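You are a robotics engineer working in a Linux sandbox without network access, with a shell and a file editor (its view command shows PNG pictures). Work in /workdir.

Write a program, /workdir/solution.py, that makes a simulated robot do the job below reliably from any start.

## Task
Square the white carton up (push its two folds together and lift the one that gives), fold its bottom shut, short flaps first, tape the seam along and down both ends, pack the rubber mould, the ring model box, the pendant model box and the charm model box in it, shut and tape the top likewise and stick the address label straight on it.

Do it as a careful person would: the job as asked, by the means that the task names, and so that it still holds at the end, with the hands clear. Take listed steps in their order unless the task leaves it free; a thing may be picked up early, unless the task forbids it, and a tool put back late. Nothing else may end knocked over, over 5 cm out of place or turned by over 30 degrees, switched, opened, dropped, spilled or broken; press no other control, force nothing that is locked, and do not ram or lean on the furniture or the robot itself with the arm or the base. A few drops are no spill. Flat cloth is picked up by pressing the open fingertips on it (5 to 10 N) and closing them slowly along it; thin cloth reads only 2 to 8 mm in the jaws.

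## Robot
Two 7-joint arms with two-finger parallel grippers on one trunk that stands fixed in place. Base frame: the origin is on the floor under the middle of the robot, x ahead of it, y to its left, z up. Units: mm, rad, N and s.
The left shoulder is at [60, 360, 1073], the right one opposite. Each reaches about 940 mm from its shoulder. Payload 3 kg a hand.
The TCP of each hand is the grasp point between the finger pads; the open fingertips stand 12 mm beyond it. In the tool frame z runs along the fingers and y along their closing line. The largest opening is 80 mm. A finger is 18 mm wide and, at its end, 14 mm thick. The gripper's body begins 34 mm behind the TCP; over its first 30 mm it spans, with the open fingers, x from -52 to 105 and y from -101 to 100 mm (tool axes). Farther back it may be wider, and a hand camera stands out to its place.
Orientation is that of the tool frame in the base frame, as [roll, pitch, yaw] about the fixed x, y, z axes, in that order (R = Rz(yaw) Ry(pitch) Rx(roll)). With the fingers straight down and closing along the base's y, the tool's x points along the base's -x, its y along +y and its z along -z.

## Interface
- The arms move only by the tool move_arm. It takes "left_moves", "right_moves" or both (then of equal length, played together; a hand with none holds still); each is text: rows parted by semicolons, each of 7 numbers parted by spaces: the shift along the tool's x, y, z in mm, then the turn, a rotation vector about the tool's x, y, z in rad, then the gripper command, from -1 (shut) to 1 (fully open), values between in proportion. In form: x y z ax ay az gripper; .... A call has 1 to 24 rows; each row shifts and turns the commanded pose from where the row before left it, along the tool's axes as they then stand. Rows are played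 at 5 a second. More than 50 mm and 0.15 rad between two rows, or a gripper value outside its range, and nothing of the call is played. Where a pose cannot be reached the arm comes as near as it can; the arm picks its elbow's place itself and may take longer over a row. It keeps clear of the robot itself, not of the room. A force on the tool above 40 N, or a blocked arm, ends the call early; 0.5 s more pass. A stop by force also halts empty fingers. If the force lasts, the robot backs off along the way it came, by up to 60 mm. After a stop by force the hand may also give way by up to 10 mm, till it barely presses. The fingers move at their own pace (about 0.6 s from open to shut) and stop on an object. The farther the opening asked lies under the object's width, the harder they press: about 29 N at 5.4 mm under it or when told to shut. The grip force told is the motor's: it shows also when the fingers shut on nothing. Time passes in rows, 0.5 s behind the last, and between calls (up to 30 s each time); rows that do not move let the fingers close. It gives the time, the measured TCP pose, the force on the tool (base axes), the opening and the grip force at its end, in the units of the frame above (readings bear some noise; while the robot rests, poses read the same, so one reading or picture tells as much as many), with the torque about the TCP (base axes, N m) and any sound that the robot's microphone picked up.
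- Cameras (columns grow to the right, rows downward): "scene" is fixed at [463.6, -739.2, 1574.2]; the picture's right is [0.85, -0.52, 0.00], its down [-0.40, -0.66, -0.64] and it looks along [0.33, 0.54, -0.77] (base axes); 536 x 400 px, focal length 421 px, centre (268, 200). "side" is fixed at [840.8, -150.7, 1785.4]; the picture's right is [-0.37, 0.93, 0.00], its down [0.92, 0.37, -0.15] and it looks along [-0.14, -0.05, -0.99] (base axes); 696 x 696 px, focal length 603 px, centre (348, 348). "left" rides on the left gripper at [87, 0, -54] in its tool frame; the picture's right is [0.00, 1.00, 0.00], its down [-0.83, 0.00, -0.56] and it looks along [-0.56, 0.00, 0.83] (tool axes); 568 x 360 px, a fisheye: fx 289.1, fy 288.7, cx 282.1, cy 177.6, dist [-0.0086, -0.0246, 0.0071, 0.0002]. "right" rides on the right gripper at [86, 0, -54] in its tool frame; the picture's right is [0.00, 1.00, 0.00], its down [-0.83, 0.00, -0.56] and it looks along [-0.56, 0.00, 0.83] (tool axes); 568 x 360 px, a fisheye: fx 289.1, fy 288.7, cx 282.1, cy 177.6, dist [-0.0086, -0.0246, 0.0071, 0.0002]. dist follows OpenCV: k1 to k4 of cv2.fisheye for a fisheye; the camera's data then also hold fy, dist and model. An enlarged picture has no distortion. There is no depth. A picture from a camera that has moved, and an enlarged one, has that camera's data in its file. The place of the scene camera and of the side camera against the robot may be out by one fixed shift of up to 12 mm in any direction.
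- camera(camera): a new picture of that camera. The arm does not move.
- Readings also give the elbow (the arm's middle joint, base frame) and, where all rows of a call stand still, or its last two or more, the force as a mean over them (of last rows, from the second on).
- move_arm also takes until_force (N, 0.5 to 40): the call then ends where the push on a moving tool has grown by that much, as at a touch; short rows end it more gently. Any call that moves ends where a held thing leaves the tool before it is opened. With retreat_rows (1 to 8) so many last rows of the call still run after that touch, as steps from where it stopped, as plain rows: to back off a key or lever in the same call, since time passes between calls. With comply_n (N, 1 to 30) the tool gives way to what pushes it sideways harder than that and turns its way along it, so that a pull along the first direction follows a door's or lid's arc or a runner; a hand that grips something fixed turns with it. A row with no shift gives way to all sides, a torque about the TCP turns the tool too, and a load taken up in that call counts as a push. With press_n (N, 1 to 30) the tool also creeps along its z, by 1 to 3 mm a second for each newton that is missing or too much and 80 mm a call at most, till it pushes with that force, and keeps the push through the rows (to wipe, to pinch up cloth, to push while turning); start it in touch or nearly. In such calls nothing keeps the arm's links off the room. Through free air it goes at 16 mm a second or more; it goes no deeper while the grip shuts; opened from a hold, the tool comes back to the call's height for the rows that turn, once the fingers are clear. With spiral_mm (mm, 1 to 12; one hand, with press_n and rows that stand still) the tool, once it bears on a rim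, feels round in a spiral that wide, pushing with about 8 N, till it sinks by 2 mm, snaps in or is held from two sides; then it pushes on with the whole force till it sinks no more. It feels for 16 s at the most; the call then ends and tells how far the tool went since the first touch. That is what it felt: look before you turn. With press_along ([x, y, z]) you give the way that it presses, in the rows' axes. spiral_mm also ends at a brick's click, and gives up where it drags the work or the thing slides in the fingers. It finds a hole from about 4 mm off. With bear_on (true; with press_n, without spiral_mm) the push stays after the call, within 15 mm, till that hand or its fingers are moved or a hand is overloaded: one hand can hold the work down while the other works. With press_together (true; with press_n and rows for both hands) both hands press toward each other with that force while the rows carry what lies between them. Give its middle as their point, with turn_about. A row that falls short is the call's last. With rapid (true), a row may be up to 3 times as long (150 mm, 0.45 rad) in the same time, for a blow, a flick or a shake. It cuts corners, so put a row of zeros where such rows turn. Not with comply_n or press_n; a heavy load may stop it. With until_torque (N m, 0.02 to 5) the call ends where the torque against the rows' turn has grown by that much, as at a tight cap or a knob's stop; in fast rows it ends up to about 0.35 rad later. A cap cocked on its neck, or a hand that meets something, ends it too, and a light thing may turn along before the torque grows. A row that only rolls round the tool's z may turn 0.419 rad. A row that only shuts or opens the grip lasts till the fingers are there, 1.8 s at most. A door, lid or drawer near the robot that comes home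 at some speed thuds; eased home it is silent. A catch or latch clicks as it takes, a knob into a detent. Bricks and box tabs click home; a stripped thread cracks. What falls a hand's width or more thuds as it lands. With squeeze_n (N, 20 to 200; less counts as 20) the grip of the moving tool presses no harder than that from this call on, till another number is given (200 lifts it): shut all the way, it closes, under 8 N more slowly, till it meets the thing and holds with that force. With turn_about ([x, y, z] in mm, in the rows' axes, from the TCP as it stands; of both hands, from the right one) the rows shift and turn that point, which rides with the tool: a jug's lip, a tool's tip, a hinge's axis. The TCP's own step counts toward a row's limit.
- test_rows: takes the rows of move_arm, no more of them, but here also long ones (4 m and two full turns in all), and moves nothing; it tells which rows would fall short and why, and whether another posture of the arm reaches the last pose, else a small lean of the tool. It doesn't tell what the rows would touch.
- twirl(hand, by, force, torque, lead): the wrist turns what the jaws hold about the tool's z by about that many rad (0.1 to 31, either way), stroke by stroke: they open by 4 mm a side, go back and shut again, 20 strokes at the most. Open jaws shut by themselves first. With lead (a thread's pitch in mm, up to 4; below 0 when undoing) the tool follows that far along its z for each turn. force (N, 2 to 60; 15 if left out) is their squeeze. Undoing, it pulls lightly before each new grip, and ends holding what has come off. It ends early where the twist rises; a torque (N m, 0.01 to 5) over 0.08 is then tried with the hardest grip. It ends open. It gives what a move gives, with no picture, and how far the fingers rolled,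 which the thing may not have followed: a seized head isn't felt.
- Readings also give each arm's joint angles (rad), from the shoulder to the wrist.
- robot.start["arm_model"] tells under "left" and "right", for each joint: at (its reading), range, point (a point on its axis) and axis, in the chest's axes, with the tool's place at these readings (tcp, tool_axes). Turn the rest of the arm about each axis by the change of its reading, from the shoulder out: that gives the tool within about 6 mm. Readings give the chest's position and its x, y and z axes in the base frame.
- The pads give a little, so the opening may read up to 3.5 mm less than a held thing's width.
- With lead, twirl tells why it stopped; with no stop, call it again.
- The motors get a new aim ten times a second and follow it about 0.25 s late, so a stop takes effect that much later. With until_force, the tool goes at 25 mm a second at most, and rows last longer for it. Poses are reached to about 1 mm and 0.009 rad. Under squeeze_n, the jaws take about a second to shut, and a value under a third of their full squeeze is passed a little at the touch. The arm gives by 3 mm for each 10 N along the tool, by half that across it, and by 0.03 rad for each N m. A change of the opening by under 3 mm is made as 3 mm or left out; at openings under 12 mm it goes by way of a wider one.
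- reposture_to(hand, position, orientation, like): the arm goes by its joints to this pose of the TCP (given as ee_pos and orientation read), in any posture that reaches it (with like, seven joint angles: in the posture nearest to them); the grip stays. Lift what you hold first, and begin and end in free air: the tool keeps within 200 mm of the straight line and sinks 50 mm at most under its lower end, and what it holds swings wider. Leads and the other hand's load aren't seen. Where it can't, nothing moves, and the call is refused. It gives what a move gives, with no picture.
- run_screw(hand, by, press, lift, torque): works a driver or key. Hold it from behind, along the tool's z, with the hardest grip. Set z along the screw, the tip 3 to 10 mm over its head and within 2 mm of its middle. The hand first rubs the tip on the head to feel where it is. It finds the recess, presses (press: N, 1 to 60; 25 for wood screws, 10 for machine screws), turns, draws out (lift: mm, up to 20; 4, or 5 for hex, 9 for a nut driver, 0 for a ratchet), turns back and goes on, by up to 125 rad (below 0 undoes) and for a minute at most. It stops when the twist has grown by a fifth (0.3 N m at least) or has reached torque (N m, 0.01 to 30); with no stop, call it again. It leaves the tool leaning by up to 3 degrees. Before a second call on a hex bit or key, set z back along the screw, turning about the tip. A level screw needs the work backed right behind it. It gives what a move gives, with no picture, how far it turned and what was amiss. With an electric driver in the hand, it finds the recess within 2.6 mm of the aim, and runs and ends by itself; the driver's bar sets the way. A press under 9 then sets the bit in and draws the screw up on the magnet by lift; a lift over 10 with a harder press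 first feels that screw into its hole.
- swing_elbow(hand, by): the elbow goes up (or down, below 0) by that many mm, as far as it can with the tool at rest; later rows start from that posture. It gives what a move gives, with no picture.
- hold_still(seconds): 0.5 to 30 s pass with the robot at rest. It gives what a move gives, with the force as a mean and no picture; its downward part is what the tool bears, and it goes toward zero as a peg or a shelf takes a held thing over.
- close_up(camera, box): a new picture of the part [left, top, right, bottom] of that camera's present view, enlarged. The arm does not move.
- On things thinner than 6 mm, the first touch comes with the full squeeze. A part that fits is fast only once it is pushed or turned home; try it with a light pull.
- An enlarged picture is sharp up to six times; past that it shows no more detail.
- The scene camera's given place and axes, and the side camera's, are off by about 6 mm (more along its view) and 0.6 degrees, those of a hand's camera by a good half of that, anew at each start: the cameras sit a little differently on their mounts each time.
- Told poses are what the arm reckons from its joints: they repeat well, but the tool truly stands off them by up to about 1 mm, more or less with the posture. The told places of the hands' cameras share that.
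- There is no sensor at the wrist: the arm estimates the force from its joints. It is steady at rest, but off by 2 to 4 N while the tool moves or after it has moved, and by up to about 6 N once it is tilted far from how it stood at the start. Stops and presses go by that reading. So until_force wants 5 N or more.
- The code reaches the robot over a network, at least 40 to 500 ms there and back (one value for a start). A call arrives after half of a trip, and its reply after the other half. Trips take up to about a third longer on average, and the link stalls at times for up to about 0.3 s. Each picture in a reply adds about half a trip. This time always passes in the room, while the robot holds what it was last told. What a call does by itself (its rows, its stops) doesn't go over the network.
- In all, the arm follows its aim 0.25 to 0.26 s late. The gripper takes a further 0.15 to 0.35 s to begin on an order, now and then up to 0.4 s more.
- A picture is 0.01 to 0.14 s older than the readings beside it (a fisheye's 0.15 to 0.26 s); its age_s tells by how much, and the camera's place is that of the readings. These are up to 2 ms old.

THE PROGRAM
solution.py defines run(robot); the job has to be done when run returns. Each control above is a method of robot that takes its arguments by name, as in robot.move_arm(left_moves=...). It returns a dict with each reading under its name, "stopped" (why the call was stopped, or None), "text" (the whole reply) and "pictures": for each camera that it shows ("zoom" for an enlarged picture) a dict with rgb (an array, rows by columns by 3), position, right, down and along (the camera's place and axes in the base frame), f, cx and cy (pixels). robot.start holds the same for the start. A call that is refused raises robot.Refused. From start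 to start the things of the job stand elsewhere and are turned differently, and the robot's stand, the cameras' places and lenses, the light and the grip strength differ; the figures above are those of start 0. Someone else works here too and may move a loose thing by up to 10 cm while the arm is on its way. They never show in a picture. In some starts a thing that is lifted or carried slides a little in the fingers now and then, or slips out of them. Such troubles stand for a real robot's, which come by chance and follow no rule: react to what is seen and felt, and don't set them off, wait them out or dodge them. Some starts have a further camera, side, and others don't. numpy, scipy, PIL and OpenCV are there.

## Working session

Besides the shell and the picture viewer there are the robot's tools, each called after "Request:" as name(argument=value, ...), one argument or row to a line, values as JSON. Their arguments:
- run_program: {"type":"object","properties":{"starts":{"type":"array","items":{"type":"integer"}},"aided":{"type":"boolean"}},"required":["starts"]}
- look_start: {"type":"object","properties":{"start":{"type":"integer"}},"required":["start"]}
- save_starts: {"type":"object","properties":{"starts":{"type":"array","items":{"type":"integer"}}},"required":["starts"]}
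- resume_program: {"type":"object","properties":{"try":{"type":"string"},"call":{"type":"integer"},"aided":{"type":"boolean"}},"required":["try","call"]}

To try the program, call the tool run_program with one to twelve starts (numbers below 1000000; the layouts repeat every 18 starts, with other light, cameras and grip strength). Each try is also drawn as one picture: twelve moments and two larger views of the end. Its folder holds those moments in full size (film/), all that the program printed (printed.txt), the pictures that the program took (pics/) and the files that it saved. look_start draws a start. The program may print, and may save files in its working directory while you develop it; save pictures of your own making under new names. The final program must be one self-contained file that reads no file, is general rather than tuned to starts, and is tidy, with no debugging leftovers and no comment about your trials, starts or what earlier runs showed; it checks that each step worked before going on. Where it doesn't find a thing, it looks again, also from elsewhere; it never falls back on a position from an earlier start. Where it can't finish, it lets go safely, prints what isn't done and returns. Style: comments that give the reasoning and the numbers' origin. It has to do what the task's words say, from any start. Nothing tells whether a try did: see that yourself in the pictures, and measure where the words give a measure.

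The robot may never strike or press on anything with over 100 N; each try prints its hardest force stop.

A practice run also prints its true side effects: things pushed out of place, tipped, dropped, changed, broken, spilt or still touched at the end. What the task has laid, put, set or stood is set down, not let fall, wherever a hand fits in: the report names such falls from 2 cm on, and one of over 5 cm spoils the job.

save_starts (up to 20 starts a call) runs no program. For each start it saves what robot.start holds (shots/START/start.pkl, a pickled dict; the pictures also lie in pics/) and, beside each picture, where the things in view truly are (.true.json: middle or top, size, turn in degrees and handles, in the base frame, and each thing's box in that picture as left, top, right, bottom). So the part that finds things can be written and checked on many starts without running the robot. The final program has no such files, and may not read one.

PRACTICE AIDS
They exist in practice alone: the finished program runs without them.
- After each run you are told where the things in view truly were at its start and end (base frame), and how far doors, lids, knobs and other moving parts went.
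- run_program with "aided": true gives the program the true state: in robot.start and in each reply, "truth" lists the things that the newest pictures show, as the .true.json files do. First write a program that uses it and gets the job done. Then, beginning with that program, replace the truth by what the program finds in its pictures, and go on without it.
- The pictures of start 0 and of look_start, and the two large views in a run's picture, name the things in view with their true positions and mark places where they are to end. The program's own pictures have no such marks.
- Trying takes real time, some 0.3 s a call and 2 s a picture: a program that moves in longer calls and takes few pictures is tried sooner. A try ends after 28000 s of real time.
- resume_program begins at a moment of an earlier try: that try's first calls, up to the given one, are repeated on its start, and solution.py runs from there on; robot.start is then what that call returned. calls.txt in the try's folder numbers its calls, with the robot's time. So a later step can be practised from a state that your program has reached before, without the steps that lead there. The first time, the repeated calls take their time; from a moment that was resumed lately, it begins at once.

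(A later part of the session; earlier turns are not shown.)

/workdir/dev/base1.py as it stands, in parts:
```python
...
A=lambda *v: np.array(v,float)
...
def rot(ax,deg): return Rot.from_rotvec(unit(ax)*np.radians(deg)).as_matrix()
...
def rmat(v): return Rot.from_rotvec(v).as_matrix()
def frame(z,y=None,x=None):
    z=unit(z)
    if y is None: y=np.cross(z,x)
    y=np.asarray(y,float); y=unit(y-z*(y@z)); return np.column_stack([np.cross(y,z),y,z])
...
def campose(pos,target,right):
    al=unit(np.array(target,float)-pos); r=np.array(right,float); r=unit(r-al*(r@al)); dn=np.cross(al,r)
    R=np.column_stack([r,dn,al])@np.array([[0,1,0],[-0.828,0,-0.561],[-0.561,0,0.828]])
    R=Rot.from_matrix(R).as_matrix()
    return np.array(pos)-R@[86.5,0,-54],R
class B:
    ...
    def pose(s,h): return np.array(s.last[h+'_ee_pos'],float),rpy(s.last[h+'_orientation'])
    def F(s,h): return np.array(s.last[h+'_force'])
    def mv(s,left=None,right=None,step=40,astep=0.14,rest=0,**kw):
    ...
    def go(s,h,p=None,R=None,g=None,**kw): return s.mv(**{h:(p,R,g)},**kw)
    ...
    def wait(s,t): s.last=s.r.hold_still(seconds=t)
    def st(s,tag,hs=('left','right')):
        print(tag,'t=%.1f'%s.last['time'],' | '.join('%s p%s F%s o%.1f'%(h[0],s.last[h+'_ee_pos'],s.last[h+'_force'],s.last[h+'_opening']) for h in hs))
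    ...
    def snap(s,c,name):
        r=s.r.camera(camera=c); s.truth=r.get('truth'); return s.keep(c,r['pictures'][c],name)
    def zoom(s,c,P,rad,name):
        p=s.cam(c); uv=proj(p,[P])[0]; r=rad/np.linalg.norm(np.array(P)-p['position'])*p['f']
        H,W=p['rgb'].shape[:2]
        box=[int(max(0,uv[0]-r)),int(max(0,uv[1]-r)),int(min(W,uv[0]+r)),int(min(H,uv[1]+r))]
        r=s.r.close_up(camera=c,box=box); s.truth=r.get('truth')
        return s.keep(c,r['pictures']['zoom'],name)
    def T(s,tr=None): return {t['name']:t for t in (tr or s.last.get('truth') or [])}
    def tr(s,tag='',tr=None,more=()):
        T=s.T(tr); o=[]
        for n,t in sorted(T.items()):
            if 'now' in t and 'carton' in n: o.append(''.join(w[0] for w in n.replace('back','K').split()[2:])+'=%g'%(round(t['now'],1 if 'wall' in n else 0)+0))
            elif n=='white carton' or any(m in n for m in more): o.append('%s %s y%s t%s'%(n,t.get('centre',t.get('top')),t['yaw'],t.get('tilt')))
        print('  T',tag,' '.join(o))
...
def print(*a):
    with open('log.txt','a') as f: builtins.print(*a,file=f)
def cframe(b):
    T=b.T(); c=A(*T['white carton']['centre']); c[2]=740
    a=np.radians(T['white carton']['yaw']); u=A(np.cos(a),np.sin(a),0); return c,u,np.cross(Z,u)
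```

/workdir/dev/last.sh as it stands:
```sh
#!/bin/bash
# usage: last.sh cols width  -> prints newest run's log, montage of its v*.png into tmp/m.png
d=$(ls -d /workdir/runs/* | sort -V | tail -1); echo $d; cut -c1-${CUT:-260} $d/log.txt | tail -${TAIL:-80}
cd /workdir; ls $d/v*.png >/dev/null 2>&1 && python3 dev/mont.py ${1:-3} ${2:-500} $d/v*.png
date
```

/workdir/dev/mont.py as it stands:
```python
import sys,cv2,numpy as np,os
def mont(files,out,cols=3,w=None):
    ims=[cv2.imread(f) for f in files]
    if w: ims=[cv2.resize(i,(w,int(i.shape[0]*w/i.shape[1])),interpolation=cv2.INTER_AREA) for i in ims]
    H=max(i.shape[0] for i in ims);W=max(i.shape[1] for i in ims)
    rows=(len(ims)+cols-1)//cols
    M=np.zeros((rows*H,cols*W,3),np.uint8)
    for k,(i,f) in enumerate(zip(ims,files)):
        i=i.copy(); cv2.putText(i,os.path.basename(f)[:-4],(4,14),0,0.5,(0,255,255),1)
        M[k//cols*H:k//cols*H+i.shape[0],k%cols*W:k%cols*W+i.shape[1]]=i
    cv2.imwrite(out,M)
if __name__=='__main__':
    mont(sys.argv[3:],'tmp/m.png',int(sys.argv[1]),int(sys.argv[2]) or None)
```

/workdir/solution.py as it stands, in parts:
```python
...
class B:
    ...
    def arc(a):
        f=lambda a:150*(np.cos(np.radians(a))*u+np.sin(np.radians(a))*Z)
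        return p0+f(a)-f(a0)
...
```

Request:
resume_program(
  try="011_start13",
  call=11,
  aided=true,
)

```text
start 13: the program ran to its end; ended at 67 s after 20 calls; force stops 4, the hardest at 49 N; side effects: none; picture: runs/014_start13/film.png
truly, at the start (base frame, mm): white carton middle [541.0, -111.0, 742.0], turned -96.0 degrees; rubber mould middle [510.0, 80.0, 750.0], turned 19.0 degrees; white carton inside top [500.0, -107.0, 818.0], turned -96.0 degrees; ring model box middle [417.0, 76.0, 758.0], turned 2.0 degrees; pendant model box middle [506.0, 281.0, 755.0], turned 59.0 degrees; charm model box middle [623.0, 258.0, 755.0], turned -105.0 degrees; address label middle [719.0, 113.0, 815.0], turned -61.0 degrees; white carton left wall middle [544.0, -81.0, 748.0], turned to 2.0 degrees (shut 90.0, open 0.0); white carton back wall middle [526.0, -261.0, 751.0], turned to 178.0 degrees (shut 90.0, open 0.0); white carton front top flap middle [627.0, -120.0, 742.0], turned to 0.0 degrees (shut 90.0, open 0.0); white carton left top flap middle [626.0, -90.0, 748.0], turned to 0.0 degrees (shut 90.0, open 0.0); white carton back top flap middle [612.0, -269.0, 751.0], turned to 0.0 degrees (shut 90.0, open 0.0); white carton front bottom flap middle [456.0, -103.0, 742.0], turned to 0.0 degrees (shut 90.0, open 0.0); white carton left bottom flap middle [462.0, -73.0, 748.0], turned to 0.0 degrees (shut 90.0, open 0.0); white carton back bottom flap middle [440.0, -252.0, 751.0], turned to 0.0 degrees (shut 90.0, open 0.0); white carton right wall middle [523.0, -291.0, 744.0], turned to 2.0 degrees (shut 90.0, open 0.0)
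truly, at the end (base frame, mm): white carton middle [553.0, -41.0, 742.0], turned -93.0 degrees; rubber mould middle [512.0, 107.0, 750.0], turned 15.0 degrees; white carton inside top [511.0, -39.0, 818.0], turned -93.0 degrees; ring model box middle [412.0, 89.0, 758.0], turned 19.0 degrees; pendant model box middle [506.0, 281.0, 755.0], turned 59.0 degrees; charm model box middle [623.0, 258.0, 755.0], turned -105.0 degrees; address label middle [719.0, 113.0, 815.0], turned -61.0 degrees; white carton left wall middle [556.0, 14.0, 799.0], turned to 46.2 degrees (shut 90.0, open 0.0); white carton left top flap middle [638.0, 10.0, 799.0], turned to -0.0 degrees (shut 90.0, open 0.0); white carton right wall middle [545.0, -199.0, 797.0], turned to 46.2 degrees (shut 90.0, open 0.0); white carton left bottom flap middle [473.0, 17.0, 799.0], turned to 0.5 degrees (shut 90.0, open 0.0); white carton right bottom flap middle [463.0, -194.0, 797.0], turned to 1.3 degrees (shut 90.0, open 0.0); label feeder middle [741.0, 125.0, 777.0], turned -61.0 degrees; white carton right top flap middle [628.0, -203.0, 796.0], turned to -0.0 degrees (shut 90.0, open 0.0); white carton back wall middle [548.0, -144.0, 854.0], turned to 133.8 degrees (shut 90.0, open 0.0); white carton back bottom flap middle [462.0, -140.0, 854.0], turned to 0.0 degrees (shut 90.0, open 0.0)
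truly, parts that move: white carton left wall turns from 90 (shut) to 0 (open) degrees: 2 at the start, 2 to 92 on the way, 46.2 at the end; white carton back wall turns from 90 (shut) to 0 (open) degrees: 178 at the start, 79.7 to 178 on the way, 133.8 at the end; white carton front top flap turns from 90 (shut) to 0 (open) degrees: 0 at the start, 0 to 0 on the way, 0 at the end; white carton left top flap turns from 90 (shut) to 0 (open) degrees: 0 at the start, 0 to 0 on the way, -0 at the end; white carton back top flap turns from 90 (shut) to 0 (open) degrees: 0 at the start, 0 to 0.2 on the way, 0.2 at the end; white carton front bottom flap turns from 90 (shut) to 0 (open) degrees: 0 at the start, 0 to 0.1 on the way, 0.1 at the end; white carton left bottom flap turns from 90 (shut) to 0 (open) degrees: 0 at the start, 0 to 0.5 on the way, 0.5 at the end; white carton back bottom flap turns from 90 (shut) to 0 (open) degrees: 0 at the start, 0 to 0 on the way, 0 at the end
```

```bash
cd /workdir; CUT=170 dev/last.sh 3 450
```

```text
/workdir/runs/014_start13
   STOP stopped in row 10 (right hand): the force on the tool passed its limit at 49 N (the readin
down t=29.4 l p[553.6, -0.4, 754.5] F[2.2, 0.9, 0.7] o50.0 | r p[524.2, -288.9, 889.0] F[1.3, -1.0, 3.8] o50.0
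  T  white carton [539.0, -154.0, 742.0] y-96.0 t0 Kbf=0 Ktf=0 Kw=96.7 lbf=0 ltf=0 lw=83.3 rbf=0 rtf=0 rw=83.3
down t=30.7 l p[553.8, 1.4, 754.2] F[1.5, 6.3, 2.1] o50.0 | r p[525.3, -280.5, 890.1] F[-0.8, -4.6, 10.5] o50.0
  T  white carton [540.0, -154.0, 742.0] y-96.0 t0 Kbf=0 Ktf=0 Kw=93.5 lbf=0 ltf=0 lw=86.5 rbf=0 rtf=0 rw=86.5
l off t=33.1 l p[555.9, 23.9, 755.4] F[0.7, -0.8, 0.9] o50.0 | r p[525.6, -279.3, 890.2] F[-0.3, -1.9, 10.2] o50.0
  T  white carton [540.0, -154.0, 742.0] y-96.0 t0 Kbf=0 Ktf=0 Kw=93 lbf=0 ltf=0 lw=87 rbf=0 rtf=0 rw=87
a100 t=37.8 r p[529.1, -244.7, 888.4] F[-1.5, 1.1, 10.5] o50.2
  T  white carton [540.0, -154.0, 742.0] y-96.0 t0 Kbf=0 Ktf=0 Kw=79.7 fbf=0 ftf=0 rbf=0 rtf=0 rw=100.3
a110 t=40.5 r p[531.1, -220.5, 877.7] F[1.3, -0.7, 1.6] o50.0
  T  white carton [549.0, -59.0, 742.0] y-95.0 t0 Kbf=0 Ktf=0 Kw=106 lbf=0 ltf=0 lw=74 rbf=0 rtf=0 rw=74
a120 t=43.1 r p[533.9, -196.1, 872.1] F[-2.0, -2.4, 14.5] o50.4
  T  white carton [551.0, -54.0, 742.0] y-95.0 t0 Kbf=0 Ktf=0 Kw=97.5 lbf=0 ltf=0 lw=82.5 rbf=0 rtf=0 rw=82.5
   STOP stopped in row 7 (right hand): the force on the tool passed its limit at 47 N (the reading
a130 t=45.1 r p[536.6, -178.2, 872.4] F[-0.4, 0.9, 2.0] o50.0
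  T  white carton [552.0, -52.0, 742.0] y-94.0 t0 Kbf=0 Ktf=0 Kw=91.3 lbf=0 ltf=0 lw=88.7 rbf=2 rtf=0 rw=88.7
   STOP stopped in row 6 (right hand): the force on the tool passed its limit at 47 N (the reading
a140 t=46.8 r p[537.9, -175.6, 871.2] F[-0.1, 0.0, 2.4] o50.0
  T  white carton [553.0, -49.0, 742.0] y-93.0 t0 Kbf=0 Ktf=0 Kw=91.3 lbf=0 ltf=0 lw=88.7 rbf=1 rtf=0 rw=88.7
   STOP stopped in row 6 (right hand): the force on the tool passed its limit at 44 N (the reading
a120 t=48.8 r p[539.6, -161.6, 869.7] F[-0.3, 1.1, 0.9] o50.0
  T  white carton [555.0, -45.0, 742.0] y-93.0 t0 Kbf=0 Ktf=0 Kw=88 lbf=0 ltf=0 lw=92 rbf=2 rtf=0 rw=92
a100 t=54.1 r p[528.0, -248.3, 884.8] F[-0.9, 2.1, 0.1] o50.0
  T  white carton [553.0, -41.0, 742.0] y-93.0 t0 Kbf=0 Ktf=0 Kw=133.8 lbf=0 ltf=0 lw=46.2 rbf=1 rtf=0 rw=46.2
a90 t=56.8 r p[524.9, -273.6, 887.0] F[0.3, 1.9, -0.2] o50.0
  T  white carton [553.0, -41.0, 742.0] y-93.0 t0 Kbf=0 Ktf=0 Kw=133.8 lbf=0 ltf=0 lw=46.2 rbf=1 rtf=0 rw=46.2
a80 t=59.4 r p[522.5, -300.2, 884.9] F[0.6, 2.0, 0.7] o50.0
  T  white carton [553.0, -41.0, 742.0] y-93.0 t0 Kbf=0 Ktf=0 Kw=133.8 lbf=0 ltf=0 lw=46.2 rbf=1 rtf=0 rw=46.2
a70 t=62.1 r p[519.2, -325.4, 878.4] F[1.8, 2.2, 1.8] o50.0
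  T  white carton [553.0, -41.0, 742.0] y-93.0 t0 Kbf=0 Ktf=0 Kw=133.8 lbf=0 ltf=0 lw=46.2 rbf=1 rtf=0 rw=46.2
  T free white carton [553.0, -41.0, 742.0] y-93.0 t0 Kbf=0 Kw=133.8 lbf=0 ltf=0 lw=46.2 rbf=1 rtf=0 rw=46.2
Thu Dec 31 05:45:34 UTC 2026
```

View /workdir/tmp/m.png

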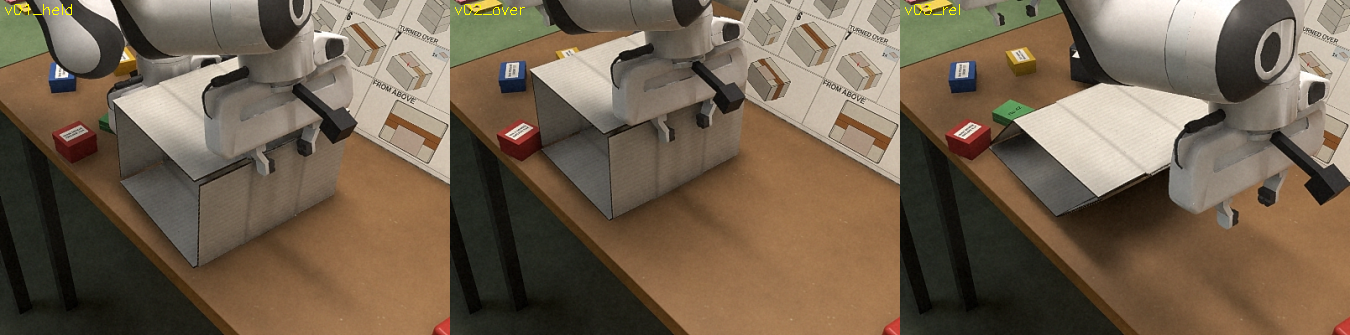

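```bash
cd /workdir; sed -n 12,19p runs/014_start13/calls.txt; cat > dev/e1.py <<'EOF'
def run(robot):
    b=B(robot)
    c,u,v=cframe(b)
    h=c-105*u-44.5*v+112*Z
    def P(a,r=45,off=15):
        a=np.radians(a); d=-v*np.cos(a)+u*np.sin(a); n=-u*np.cos(a)-v*np.sin(a); return h+r*d+off*n
    def R(a): 
        a=np.radians(a); return frame(u*np.cos(a)+v*np.sin(a)-0.05*Z,x=Z)
    b.go('left',P(0,45,80)+80*Z,frame(-Z,x=-v),0)
    b.go('left',None,frame(-Z,x=u),0)
    b.go('left',P(0,45,80),R(20)); b.st('pre'); print(b.last['left_joint angles'])
    for am in (45,90,105):
        b.mv(left=[(P(a),R(np.clip(a,20,62))) for a in range(0,am+1,5)],step=8,rest=3); b.st('fold%d'%am)
        b.snap('left','f'); b.tr('',b.truth)
        b.mv(left=[(P(a,45,20),R(np.clip(a,20,62))) for a in range(am,-1,-5)],step=8,rest=3); b.tr('rel')
    b.zoom('scene',c+50*Z,250,'rel')
    b.go('left',P(0,45,80)+120*Z)
    h=c-50*u-48*v+155*Z
    def P(a,r=45,off=15):
        a=np.radians(a); d=-v*np.cos(a)-Z*np.sin(a); n=Z*np.cos(a)-v*np.sin(a); return h+r*d+off*n
    def R(a): 
        a=np.radians(a); return frame(-Z*np.cos(a)+v*np.sin(a)+0.5*u,x=u)
    b.go('left',P(0,45,80),frame(-Z+v+0.5*u,x=Z))
    R=lambda a: frame(-Z*np.cos(np.radians(a))+v*np.sin(np.radians(a))+0.4*u,x=Z)
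    for am in (45,90):
        b.mv(left=[(P(a),R(np.clip(a,40,70))) for a in range(0,am+1,5)],step=8,rest=3); b.st('long%d'%am)
        b.zoom('scene',c+50*Z,250,'f'); b.tr('',b.truth)
        b.mv(left=[(P(a,45,20),R(np.clip(a,40,70))) for a in range(am,-1,-5)],step=8,rest=3); b.tr('rel')
    b.zoom('scene',c+50*Z,250,'rel')
EOF
cat dev/base1.py dev/e1.py > solution.py
```

```text
12 26.8 s move_arm
13 29.4 s move_arm
14 30.7 s move_arm
15 30.8 s camera
16 31.0 s close_up
17 33.1 s move_arm
18 35.0 s move_arm
19 37.8 s move_arm
```

Request:
resume_program(
  try="014_start13",
  call=18,
  aided=true,
)

```text
start 13: the program crashed; ended at 93 s after 25 calls; force stops 4, the hardest at 52 N; side effects: none; picture: runs/015_start13/film.png
truly, at the start (base frame, mm): white carton middle [541.0, -111.0, 742.0], turned -96.0 degrees; rubber mould middle [510.0, 80.0, 750.0], turned 19.0 degrees; white carton inside top [500.0, -107.0, 818.0], turned -96.0 degrees; ring model box middle [417.0, 76.0, 758.0], turned 2.0 degrees; pendant model box middle [506.0, 281.0, 755.0], turned 59.0 degrees; charm model box middle [623.0, 258.0, 755.0], turned -105.0 degrees; address label middle [719.0, 113.0, 815.0], turned -61.0 degrees; white carton left wall middle [544.0, -81.0, 748.0], turned to 2.0 degrees (shut 90.0, open 0.0); white carton back wall middle [526.0, -261.0, 751.0], turned to 178.0 degrees (shut 90.0, open 0.0); white carton front top flap middle [627.0, -120.0, 742.0], turned to 0.0 degrees (shut 90.0, open 0.0); white carton left top flap middle [626.0, -90.0, 748.0], turned to 0.0 degrees (shut 90.0, open 0.0); white carton back top flap middle [612.0, -269.0, 751.0], turned to 0.0 degrees (shut 90.0, open 0.0); white carton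 front bottom flap middle [456.0, -103.0, 742.0], turned to 0.0 degrees (shut 90.0, open 0.0); white carton left bottom flap middle [462.0, -73.0, 748.0], turned to 0.0 degrees (shut 90.0, open 0.0); white carton back bottom flap middle [440.0, -252.0, 751.0], turned to 0.0 degrees (shut 90.0, open 0.0); white carton right wall middle [523.0, -291.0, 744.0], turned to 2.0 degrees (shut 90.0, open 0.0)
truly, at the end (base frame, mm): white carton middle [584.0, -154.0, 742.0], turned -106.0 degrees; rubber mould middle [510.0, 88.0, 750.0], turned 22.0 degrees; white carton inside top [544.0, -143.0, 819.0], turned -106.0 degrees; ring model box middle [417.0, 76.0, 758.0], turned 2.0 degrees; pendant model box middle [506.0, 281.0, 755.0], turned 59.0 degrees; charm model box middle [623.0, 258.0, 755.0], turned -105.0 degrees; address label middle [719.0, 113.0, 815.0], turned -61.0 degrees; white carton back bottom flap middle [500.0, -141.0, 896.0], turned to 0.6 degrees (shut 90.0, open 0.0); white carton right wall middle [555.0, -262.0, 819.0], turned to 86.0 degrees (shut 90.0, open 0.0); white carton left bottom flap middle [540.0, -68.0, 818.0], turned to 53.6 degrees (shut 90.0, open 0.0); white carton right bottom flap middle [476.0, -240.0, 819.0], turned to -0.0 degrees (shut 90.0, open 0.0); white carton front bottom flap middle [501.0, -131.0, 742.0], turned to -1.2 degrees (shut 90.0, open 0.0); white carton right top flap middle [634.0, -284.0, 818.0], turned to -0.0 degrees (shut 90.0, open 0.0); white carton back wall middle [583.0, -164.0, 896.0], turned to 94.0 degrees (shut 90.0, open 0.0); white carton left wall middle [612.0, -56.0, 819.0], turned to 86.0 degrees (shut 90.0, open 0.0); white carton back top flap middle [666.0, -188.0, 895.0],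 turned to 0.0 degrees (shut 90.0, open 0.0)
truly, parts that move: white carton left wall turns from 90 (shut) to 0 (open) degrees: 2 at the start, 2 to 88.4 on the way, 86 at the end; white carton back wall turns from 90 (shut) to 0 (open) degrees: 178 at the start, 91.6 to 178 on the way, 94 at the end; white carton front top flap turns from 90 (shut) to 0 (open) degrees: 0 at the start, 0 to 0.3 on the way, 0.3 at the end; white carton left top flap turns from 90 (shut) to 0 (open) degrees: 0 at the start, 0 to 0 on the way, -0 at the end; white carton back top flap turns from 90 (shut) to 0 (open) degrees: 0 at the start, 0 to 0 on the way, 0 at the end; white carton front bottom flap turns from 90 (shut) to 0 (open) degrees: 0 at the start, -1.2 to 0.3 on the way, -1.2 at the end; white carton left bottom flap turns from 90 (shut) to 0 (open) degrees: 0 at the start, 0 to 84.5 on the way, 53.6 at the end; white carton back bottom flap turns from 90 (shut) to 0 (open) degrees: 0 at the start, 0 to 8.7 on the way, 0.6 at the end
Traceback (most recent call last):
  File "solution.py", line 141, in run
    b.mv(left=[(P(a,45,20),R(np.clip(a,40,70))) for a in range(am,-1,-5)],step=8,rest=3); b.tr('rel')
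    ~~~~^^^^^^^^^^^^^^^^^^^^^^^^^^^^^^^^^^^^^^^^^^^^^^^^^^^^^^^^^^^^^^^^^^^^^^^^^^^^^^^^
  File "solution.py", line 58, in mv
    s.last=s.r.move_arm(**a,**kw)
           ~~~~~~~~~~~~^^^^^^^^^^
Refused: row 1 steps farther than a row can; nothing moved
```

```bash
cd /workdir; CUT=190 dev/last.sh 4 400
```

```text
/workdir/runs/015_start13
pre t=44.5 l p[470.8, 39.1, 851.9] F[2.9, 2.2, 4.9] o0.0 | r p[525.9, -279.3, 890.0] F[0.1, -1.5, 9.9] o50.0
[0.559, 0.497, -0.194, 2.48, 2.201, 1.489, 0.188]
fold45 t=49.6 l p[462.3, -60.6, 850.7] F[1.9, 7.5, 1.1] o0.0 | r p[526.2, -280.2, 889.7] F[1.3, -3.6, 8.7] o49.8
  T  Kbf=0 Ktf=0 Kw=92.9 fbf=0 lbf=40 ltf=0 lw=87.1 rbf=0 rtf=0 rw=87.1
  T rel Kbf=0 Ktf=0 Kw=93.7 fbf=0 lbf=18 ltf=0 lw=86.3 rbf=0 rtf=0 rw=86.3
fold90 t=58.2 l p[486.1, -87.4, 850.9] F[-0.9, 8.7, 3.3] o0.0 | r p[526.7, -281.1, 890.2] F[3.7, -5.2, 8.2] o49.8
  T  Kbf=0 Ktf=0 Kw=91.9 fbf=0 lbf=84 ltf=0 lw=88.1 rbf=0 rtf=0 rw=88.1
  T rel Kbf=0 Ktf=0 Kw=91.6 fbf=0 lbf=43 ltf=0 lw=88.4 rbf=0 rtf=0 rw=88.4
fold105 t=69.8 l p[500.7, -92.3, 850.8] F[2.3, 1.3, 3.2] o0.0 | r p[524.9, -280.0, 887.1] F[-0.6, 1.2, -0.4] o50.0
  T  Kbf=0 Ktf=0 Kw=92.8 fbf=0 lbf=69 ltf=0 lw=87.2 rbf=0 rtf=0 rw=87.2
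  T rel Kbf=0 Ktf=0 Kw=93.7 fbf=-1 ftf=0 lbf=54 lw=86.3 rbf=0 rtf=0 rw=86.3
   ! left hand out of reach, approached as far as the arm can : row 5 (row 5: joint 5 at its end (1 is at the shoulder); short by 12.0 mm and 0.087 rad)
   STOP stopped in row 19 (left hand): the force on the tool passed its limit at 49 N (the reading
long45 t=86.5 l p[451.3, -95.1, 899.9] F[2.7, 2.7, 6.8] o0.0 | r p[525.0, -280.1, 887.1] F[-0.7, 0.9, -0.4] o50.0
  T  white carton [571.0, -152.0, 742.0] y-105.0 t0 Kbf=9 Ktf=0 Kw=93.3 fbf=0 lbf=54 lw=86.7 rbf=0 rtf=0 rw=86.7
   STOP stopped in row 4 (left hand): the force on the tool passed its limit at 52 N (the readings
  T rel white carton [574.0, -153.0, 742.0] y-105.0 t0 Kbf=9 Ktf=0 Kw=93.5 fbf=0 lbf=54 lw=86.5 rbf=0 rtf=0 rw=86.5
   STOP stopped in row 12 (left hand): the force on the tool passed its limit at 46 N (the reading
long90 t=90.9 l p[452.0, -96.0, 891.0] F[4.2, -2.1, 5.0] o0.0 | r p[524.6, -280.3, 887.0] F[-0.8, 0.8, -0.4] o50.0
  T  white carton [584.0, -154.0, 742.0] y-106.0 t0 Kbf=7 Ktf=0 Kw=93.2 fbf=0 lbf=54 lw=86.8 rbf=0 rtf=0 rw=86.8
   ! left hand out of reach, approached as far as the arm can : row 7 (row 7: joint 5 at its end (1 is at the shoulder); short by 7.0 mm and 0.07 rad)
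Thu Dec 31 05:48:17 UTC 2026
```

View /workdir/tmp/m.png

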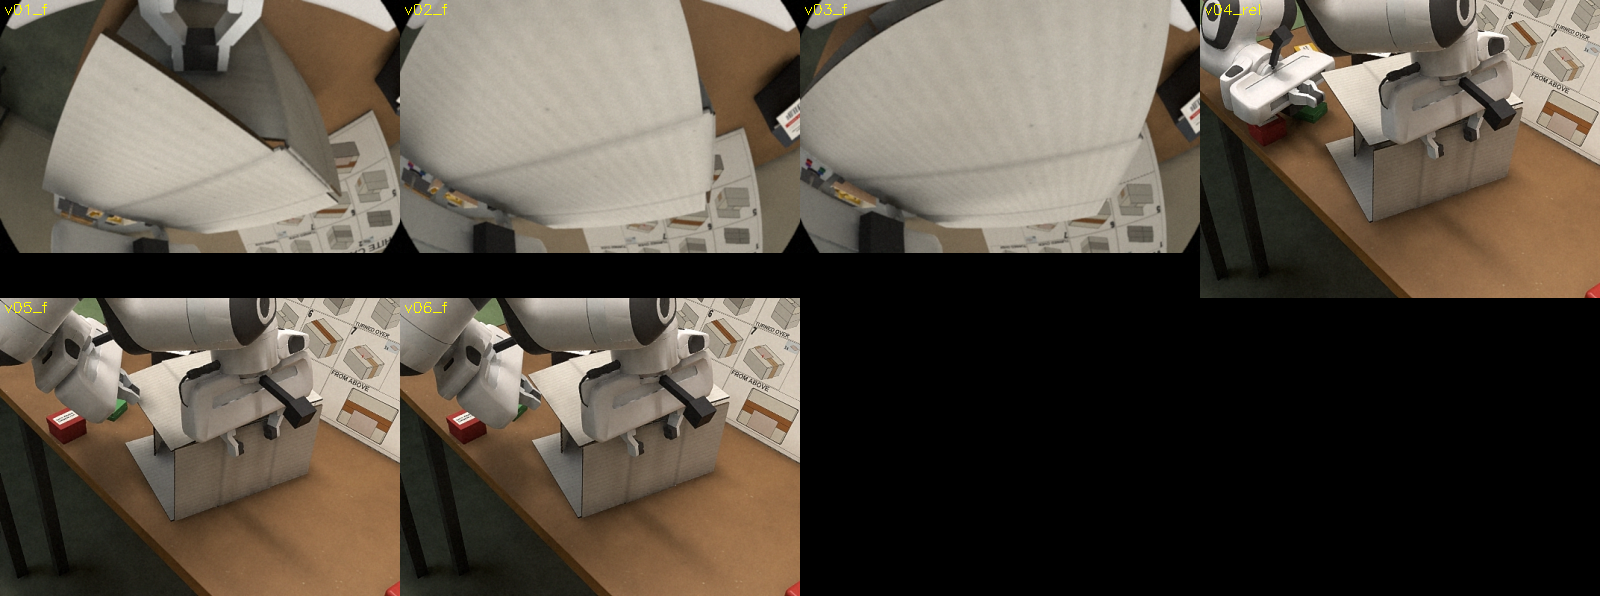

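```bash
cd /workdir
cat > dev/e1.py <<'EOF'
def run(robot):
    b=B(robot)
    b.go('left',[500,450,1050])
    G=A(680,-521,769); a=np.radians(-9); ga=A(np.cos(a),np.sin(a),0)
    for k,(s,h,r) in enumerate(((-90,300,90),(30,300,90),(125,260,50))):
        P=G+s*ga
        b.go('right',*campose(P+h*Z-10*X,P,Y)); b.wait(0.5); b.zoom('right',P,r,'gun')
    b.go('right',[600,-400,1000],frame(-Z,Y))
    b.go('right',*campose(G+[-60,300,130],G-50*ga,X)); b.wait(0.5); b.zoom('right',G-50*ga,130,'gunside')
    b.go('right',[550,-350,1100],frame(-Z,Y))
    rng=np.random.default_rng(0); D=[]
    for i in range(40):
        w={}
        for h,sg in(('left',1),('right',-1)):
            p=A(520,sg*380,1130)+rng.uniform(-1,1,3)*[110,130,60]
            R=rmat(rng.uniform(-1,1,3)*[0.8,0.6,0])@rot(Z,rng.uniform(-70,70))@frame(-Z,Y)
            w[h]=(p,R) if i%5!=4 else b.cmd[h]
        d={h:dict(q0=b.last[h+'_joint angles'],c0=b.cmd[h],c1=w[h]) for h in w}
        t=b.last['time']; b.mv(**w,rest=10 if i%5==4 else 0)
        for h in w: d[h].update(q1=b.last[h+'_joint angles'],m=b.pose(h),F=b.F(h),t=b.last['time']-t,short='out of' in b.last['text'])
        D.append(d)
    pickle.dump((D,robot.start['arm_model']),open('kin.pkl','wb'))
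EOF
cat dev/base1.py dev/e1.py > solution.py
```

```text
(no output)
```

Request:
run_program(
  starts=[13],
  aided=true,
)

```text
start 13: the program ran to its end; ended at 146 s after 55 calls; force stops 0; side effects: none; picture: runs/016_start13/film.png
truly, at the start (base frame, mm): white carton middle [541.0, -111.0, 742.0], turned -96.0 degrees; rubber mould middle [510.0, 80.0, 750.0], turned 19.0 degrees; white carton inside top [500.0, -107.0, 818.0], turned -96.0 degrees; ring model box middle [417.0, 76.0, 758.0], turned 2.0 degrees; pendant model box middle [506.0, 281.0, 755.0], turned 59.0 degrees; charm model box middle [623.0, 258.0, 755.0], turned -105.0 degrees; address label middle [719.0, 113.0, 815.0], turned -61.0 degrees; white carton left wall middle [544.0, -81.0, 748.0], turned to 2.0 degrees (shut 90.0, open 0.0); white carton back wall middle [526.0, -261.0, 751.0], turned to 178.0 degrees (shut 90.0, open 0.0); white carton front top flap middle [627.0, -120.0, 742.0], turned to 0.0 degrees (shut 90.0, open 0.0); white carton left top flap middle [626.0, -90.0, 748.0], turned to 0.0 degrees (shut 90.0, open 0.0); white carton back top flap middle [612.0, -269.0, 751.0], turned to 0.0 degrees (shut 90.0, open 0.0); white carton front bottom flap middle [456.0, -103.0, 742.0], turned to 0.0 degrees (shut 90.0, open 0.0); white carton left bottom flap middle [462.0, -73.0, 748.0], turned to 0.0 degrees (shut 90.0, open 0.0); white carton back bottom flap middle [440.0, -252.0, 751.0], turned to 0.0 degrees (shut 90.0, open 0.0); white carton right wall middle [523.0, -291.0, 744.0], turned to 2.0 degrees (shut 90.0, open 0.0)
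truly, at the end (base frame, mm): white carton middle [541.0, -111.0, 742.0], turned -96.0 degrees; rubber mould middle [510.0, 80.0, 750.0], turned 19.0 degrees; white carton inside top [500.0, -107.0, 818.0], turned -96.0 degrees; ring model box middle [417.0, 76.0, 758.0], turned 2.0 degrees; pendant model box middle [506.0, 281.0, 755.0], turned 59.0 degrees; charm model box middle [623.0, 258.0, 755.0], turned -105.0 degrees; address label middle [719.0, 113.0, 815.0], turned -61.0 degrees; white carton back top flap middle [612.0, -269.0, 751.0], turned to 0.0 degrees (shut 90.0, open 0.0); white carton back wall middle [526.0, -261.0, 751.0], turned to 178.0 degrees (shut 90.0, open 0.0); white carton right top flap middle [605.0, -299.0, 744.0], turned to -0.0 degrees (shut 90.0, open 0.0); white carton right wall middle [523.0, -291.0, 744.0], turned to 2.0 degrees (shut 90.0, open 0.0); white carton back bottom flap middle [440.0, -252.0, 751.0], turned to 0.0 degrees (shut 90.0, open 0.0); white carton right bottom flap middle [441.0, -282.0, 744.0], turned to -0.0 degrees (shut 90.0, open 0.0); label feeder middle [741.0, 125.0, 777.0], turned -61.0 degrees; white carton front top flap middle [627.0, -120.0, 742.0], turned to 0.0 degrees (shut 90.0, open 0.0); white carton left top flap middle [626.0, -90.0, 748.0], turned to 0.0 degrees (shut 90.0, open 0.0)
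truly, parts that move: white carton left wall turns from 90 (shut) to 0 (open) degrees: 2 at the start, 2 to 2 on the way, 2 at the end; white carton back wall turns from 90 (shut) to 0 (open) degrees: 178 at the start, 178 to 178 on the way, 178 at the end; white carton front top flap turns from 90 (shut) to 0 (open) degrees: 0 at the start, 0 to 0 on the way, 0 at the end; white carton left top flap turns from 90 (shut) to 0 (open) degrees: 0 at the start, 0 to 0 on the way, 0 at the end; white carton back top flap turns from 90 (shut) to 0 (open) degrees: 0 at the start, 0 to 0 on the way, 0 at the end; white carton front bottom flap turns from 90 (shut) to 0 (open) degrees: 0 at the start, 0 to 0 on the way, 0 at the end; white carton left bottom flap turns from 90 (shut) to 0 (open) degrees: 0 at the start, 0 to 0 on the way, 0 at the end; white carton back bottom flap turns from 90 (shut) to 0 (open) degrees: 0 at the start, 0 to 0 on the way, 0 at the end
```

```bash
cd /workdir; CUT=190 dev/last.sh 4 400; cat > dev/kin.py <<'EOF'
import numpy as np
from scipy.spatial.transform import Rotation as Rot
def axrot(a,t):
    K=np.array([[0,-a[2],a[1]],[a[2],0,-a[0]],[-a[1],a[0],0]]); return np.eye(3)+np.sin(t)*K+(1-np.cos(t))*K@K
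class Arm:
    def __init__(s,m):
        s.q0=np.array(m['at']); s.rng=np.array(m['range']); s.P=np.array(m['point'])+[0,0,1073]; s.A=np.array(m['axis']); s.A/=np.linalg.norm(s.A,axis=1)[:,None]
        s.tcp=np.array(m['tcp'])+[0,0,1073]; s.R=Rot.from_matrix(np.array(m['tool_axes']).T).as_matrix()
    def fk(s,q):
        R=np.eye(3); t=np.zeros(3); P=np.zeros((7,3)); A=np.zeros((7,3))
        for i in range(7):
            P[i]=R@s.P[i]+t; A[i]=R@s.A[i]; R=R@axrot(s.A[i],q[i]-s.q0[i]); t=P[i]-R@s.P[i]
        p=R@s.tcp+t
        return p,R@s.R,P,A
    def jac(s,q):
        p,R,P,A=s.fk(q); return p,R,np.vstack([np.cross(A,p-P).T/1000,A.T])
EOF
cat > tmp/k1.py <<'EOF'
import sys,pickle,glob; sys.path.insert(0,'dev')
from kin import *
np.set_printoptions(precision=2,suppress=True,linewidth=150)
D,M=pickle.load(open(sorted(glob.glob('runs/*/kin.pkl'))[-1],'rb'))
for h in('right',):
    a=Arm(M[h])
    for d in D[:25]:
        d=d[h]; q=np.array(d['q0']); (p0,R0),(p1,R1)=d['c0'],d['c1']; rv=Rot.from_matrix(R0.T@R1).as_rotvec()
        for t in np.linspace(0,1,30):
            for k in range(2):
                p,R,J=a.jac(q); e=np.r_[(p0+(p1-p0)*t-p)/1000,Rot.from_matrix(R0@Rot.from_rotvec(rv*t).as_matrix()@R.T).as_rotvec()]
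                q=q+np.linalg.pinv(J)@e
        print(np.array(d['q1']),np.array(d['q1'])-q,(a.fk(d['q1'])[0]-d['m'][0]).round(1),(d['m'][0]-p1).round(1),d['F'],round(d['t'],1))
EOF
python3 tmp/k1.py
```

```text
/workdir/runs/016_start13
   ! right hand out of reach, approached as far as the arm can : row 4 (row 4: the arm is stretched; short by 28.0 mm and 0.0 rad)
   ! right hand out of reach, approached as far as the arm can : row 1 (row 1: the arm is stretched; short by 32.0 mm and 0.0 rad)
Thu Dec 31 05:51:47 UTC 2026
[ 0.63 -0.54 -0.67  2.44  0.36  0.58  0.81] [ 0.02 -0.01 -0.02 -0.   -0.02 -0.    0.01] [0.7 0.7 0.2] [-0.2 -1.1  0.3] [-0.2  0.4 -0.2] 2.7
[ 0.86 -0.9  -0.69  2.52 -0.43  1.21 -0.73] [ 0.   -0.01 -0.01  0.   -0.01  0.   -0.  ] [ 0.  -0.9 -0.7] [ 0.1 -1.2  0.3] [-1.2  0.9 -0.1] 4.0
[ 0.65 -0.7  -0.81  2.38  0.23  1.16  0.3 ] [-0.01  0.01  0.   -0.    0.01  0.   -0.01] [ 0.3 -0.2 -0.4] [ 0.2 -1.4 -0.1] [-2.1 -0.8 -1. ] 3.3
[ 0.97 -0.39 -0.9   2.46  0.65  0.44  0.34] [ 0.   -0.   -0.   -0.   -0.01  0.01 -0.  ] [-0.5  1.1 -0.2] [ 0.3 -1.8  0.3] [-0.8 -0.4  0.8] 2.9
[ 0.97 -0.39 -0.9   2.46  0.65  0.44  0.34] [-0.   -0.   -0.   -0.   -0.    0.01 -0.  ] [-0.3 -0.2 -0.4] [ 0.2 -1.6  0.5] [-0.8 -0.6  0.6] 2.9
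[ 1.35  0.17 -1.38  1.9   0.62  1.27 -0.93] [ 0.03  0.02 -0.04  0.    0.02  0.01 -0.02] [-0.1  0.1 -0.3] [-0.1 -1.1  0.5] [-1.3 -0.2  0.4] 2.8
[-0.14  0.86 -0.78  0.73  1.06  2.56 -1.49] [-0.01 -0.01  0.04  0.01 -0.03 -0.01 -0.  ] [-0.   1.1  0.2] [-1.  -2.8 -0.2] [-1.8 -2.2 -0.3] 2.5
[ 1.46  1.35 -1.98  1.97  0.44  1.59  0.43] [-0.01  0.01 -0.01  0.    0.02 -0.   -0.02] [0.7 0.9 0.6] [-0.8 -2.4  0.7] [0.5 1.1 0.7] 5.0
[ 1.63  0.57 -2.3   2.31  0.84  1.9  -0.26] [-0.02  0.01  0.01 -0.    0.    0.01 -0.01] [ 0.  -0.  -0.2] [ 0.  -1.8 -0.1] [-0.1 -0.1 -1.3] 3.7
[ 1.63  0.57 -2.3   2.31  0.84  1.9  -0.26] [-0.   -0.   -0.   -0.   -0.   -0.   -0.01] [-0.1 -0.7  0.2] [ 0.  -1.8 -0.1] [-0.1  0.  -1.2] 3.6
[ 1.67  0.98 -1.88  2.14  0.24  1.   -0.67] [-0.   -0.01 -0.   -0.   -0.    0.   -0.  ] [ 0.1  0.5 -0.5] [ 0.5 -1.7  0.7] [0.4 0.2 2. ] 3.9
[ 2.17  0.56 -2.56  2.27  0.81  1.41 -1.52] [-0.09  0.02  0.06 -0.    0.04  0.04 -0.04] [ 0.  -0.3 -0.5] [-0.3 -1.9  0.7] [-0.2  1.  -0.7] 2.9
[ 2.03 -0.22 -2.13  1.68  0.46  1.72  0.53] [-0.   -0.01  0.01 -0.01 -0.01  0.01  0.  ] [-0.7  0.6 -0.4] [ 0.5 -1.5  0.6] [-1.8  0.  -1.7] 3.5
[ 2.14  0.56 -2.45  2.47  0.79  0.79 -0.96] [-0.01 -0.    0.   -0.01  0.    0.01 -0.01] [ 0.1 -0.2  0.4] [ 0.3 -1.8  0.6] [-0.3  2.1 -0.5] 3.0
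[ 2.14  0.56 -2.44  2.47  0.79  0.79 -0.96] [-0.   -0.01 -0.   -0.01 -0.    0.01 -0.01] [ 0.1  0.1 -0.2] [ 0.2 -1.9  0.5] [-0.4  1.4 -0.8] 2.9
[ 2.27  0.72 -2.46  2.48  1.29  1.28  0.34] [ 0.   -0.   -0.01 -0.   -0.    0.   -0.  ] [-0.1 -0.9  0. ] [-0.3 -1.   1.4] [ 1.  -0.2 -1.1] 2.8
[ 2.21  0.48 -2.17  2.16 -0.27  1.36 -0.71] [-0.01  0.    0.01 -0.01  0.01  0.   -0.01] [ 0.  -0.2  0.1] [ 0.4 -1.6  1. ] [-0.8  2.6  0.4] 4.3
[ 1.57  0.61 -1.61  1.76 -0.13  1.74  0.27] [-0.   -0.03  0.01 -0.   -0.02  0.    0.01] [-0.  -0.3  0. ] [ 0.3 -1.9  0.9] [0.6 1.4 0.9] 2.9
[ 2.29  0.33 -2.36  2.31  0.93  0.96 -0.38] [ 0.01 -0.   -0.01 -0.   -0.    0.01  0.  ] [ 0.  -0.1  0.3] [-0.4 -1.   0.9] [-0.4  0.5 -1.7] 3.4
[ 2.29  0.33 -2.36  2.31  0.93  0.96 -0.38] [-0.    0.   -0.   -0.   -0.    0.01 -0.  ] [ 0.  -0.2  0.3] [-0.4 -0.9  0.9] [-0.4  0.4 -1.6] 2.9
[ 2.1   0.56 -2.06  2.5   0.63  0.47 -0.23] [ 0.    0.   -0.01 -0.   -0.    0.01 -0.  ] [-0.   0.2  0.1] [-0.6 -1.   1.3] [ 0.7  1.5 -0.6] 2.3
[ 2.   -0.12 -2.24  1.71 -0.07  1.77 -0.98] [-0.07 -0.01  0.07 -0.   -0.01  0.01  0.01] [-0.3 -0.1 -0.2] [-0.6 -1.8  1.1] [-1.  -0.2 -1.4] 3.3
[ 2.13  0.55 -2.    2.21 -0.01  1.63 -0.02] [ 0.05 -0.05 -0.04  0.   -0.04 -0.    0.04] [-0.1 -0.4  0.5] [-0.5 -1.3  0.5] [0.  0.9 0.6] 3.3
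[ 2.68  0.78 -2.38  2.75  0.79  0.54 -1.25] [-0.25  0.11  0.25 -0.04  0.37  0.12 -0.26] [ 0.2 -0.4  0.4] [ 0.2 -1.9  1.1] [-1.5 -0.6 -0.5] 2.6
[ 2.68  0.78 -2.38  2.75  0.79  0.54 -1.24] [ 0.   -0.   -0.01 -0.    0.    0.01 -0.  ] [-0.1  0.4  0. ] [ 0.1 -2.   1.1] [-1.5 -0.6 -0.4] 2.8
```

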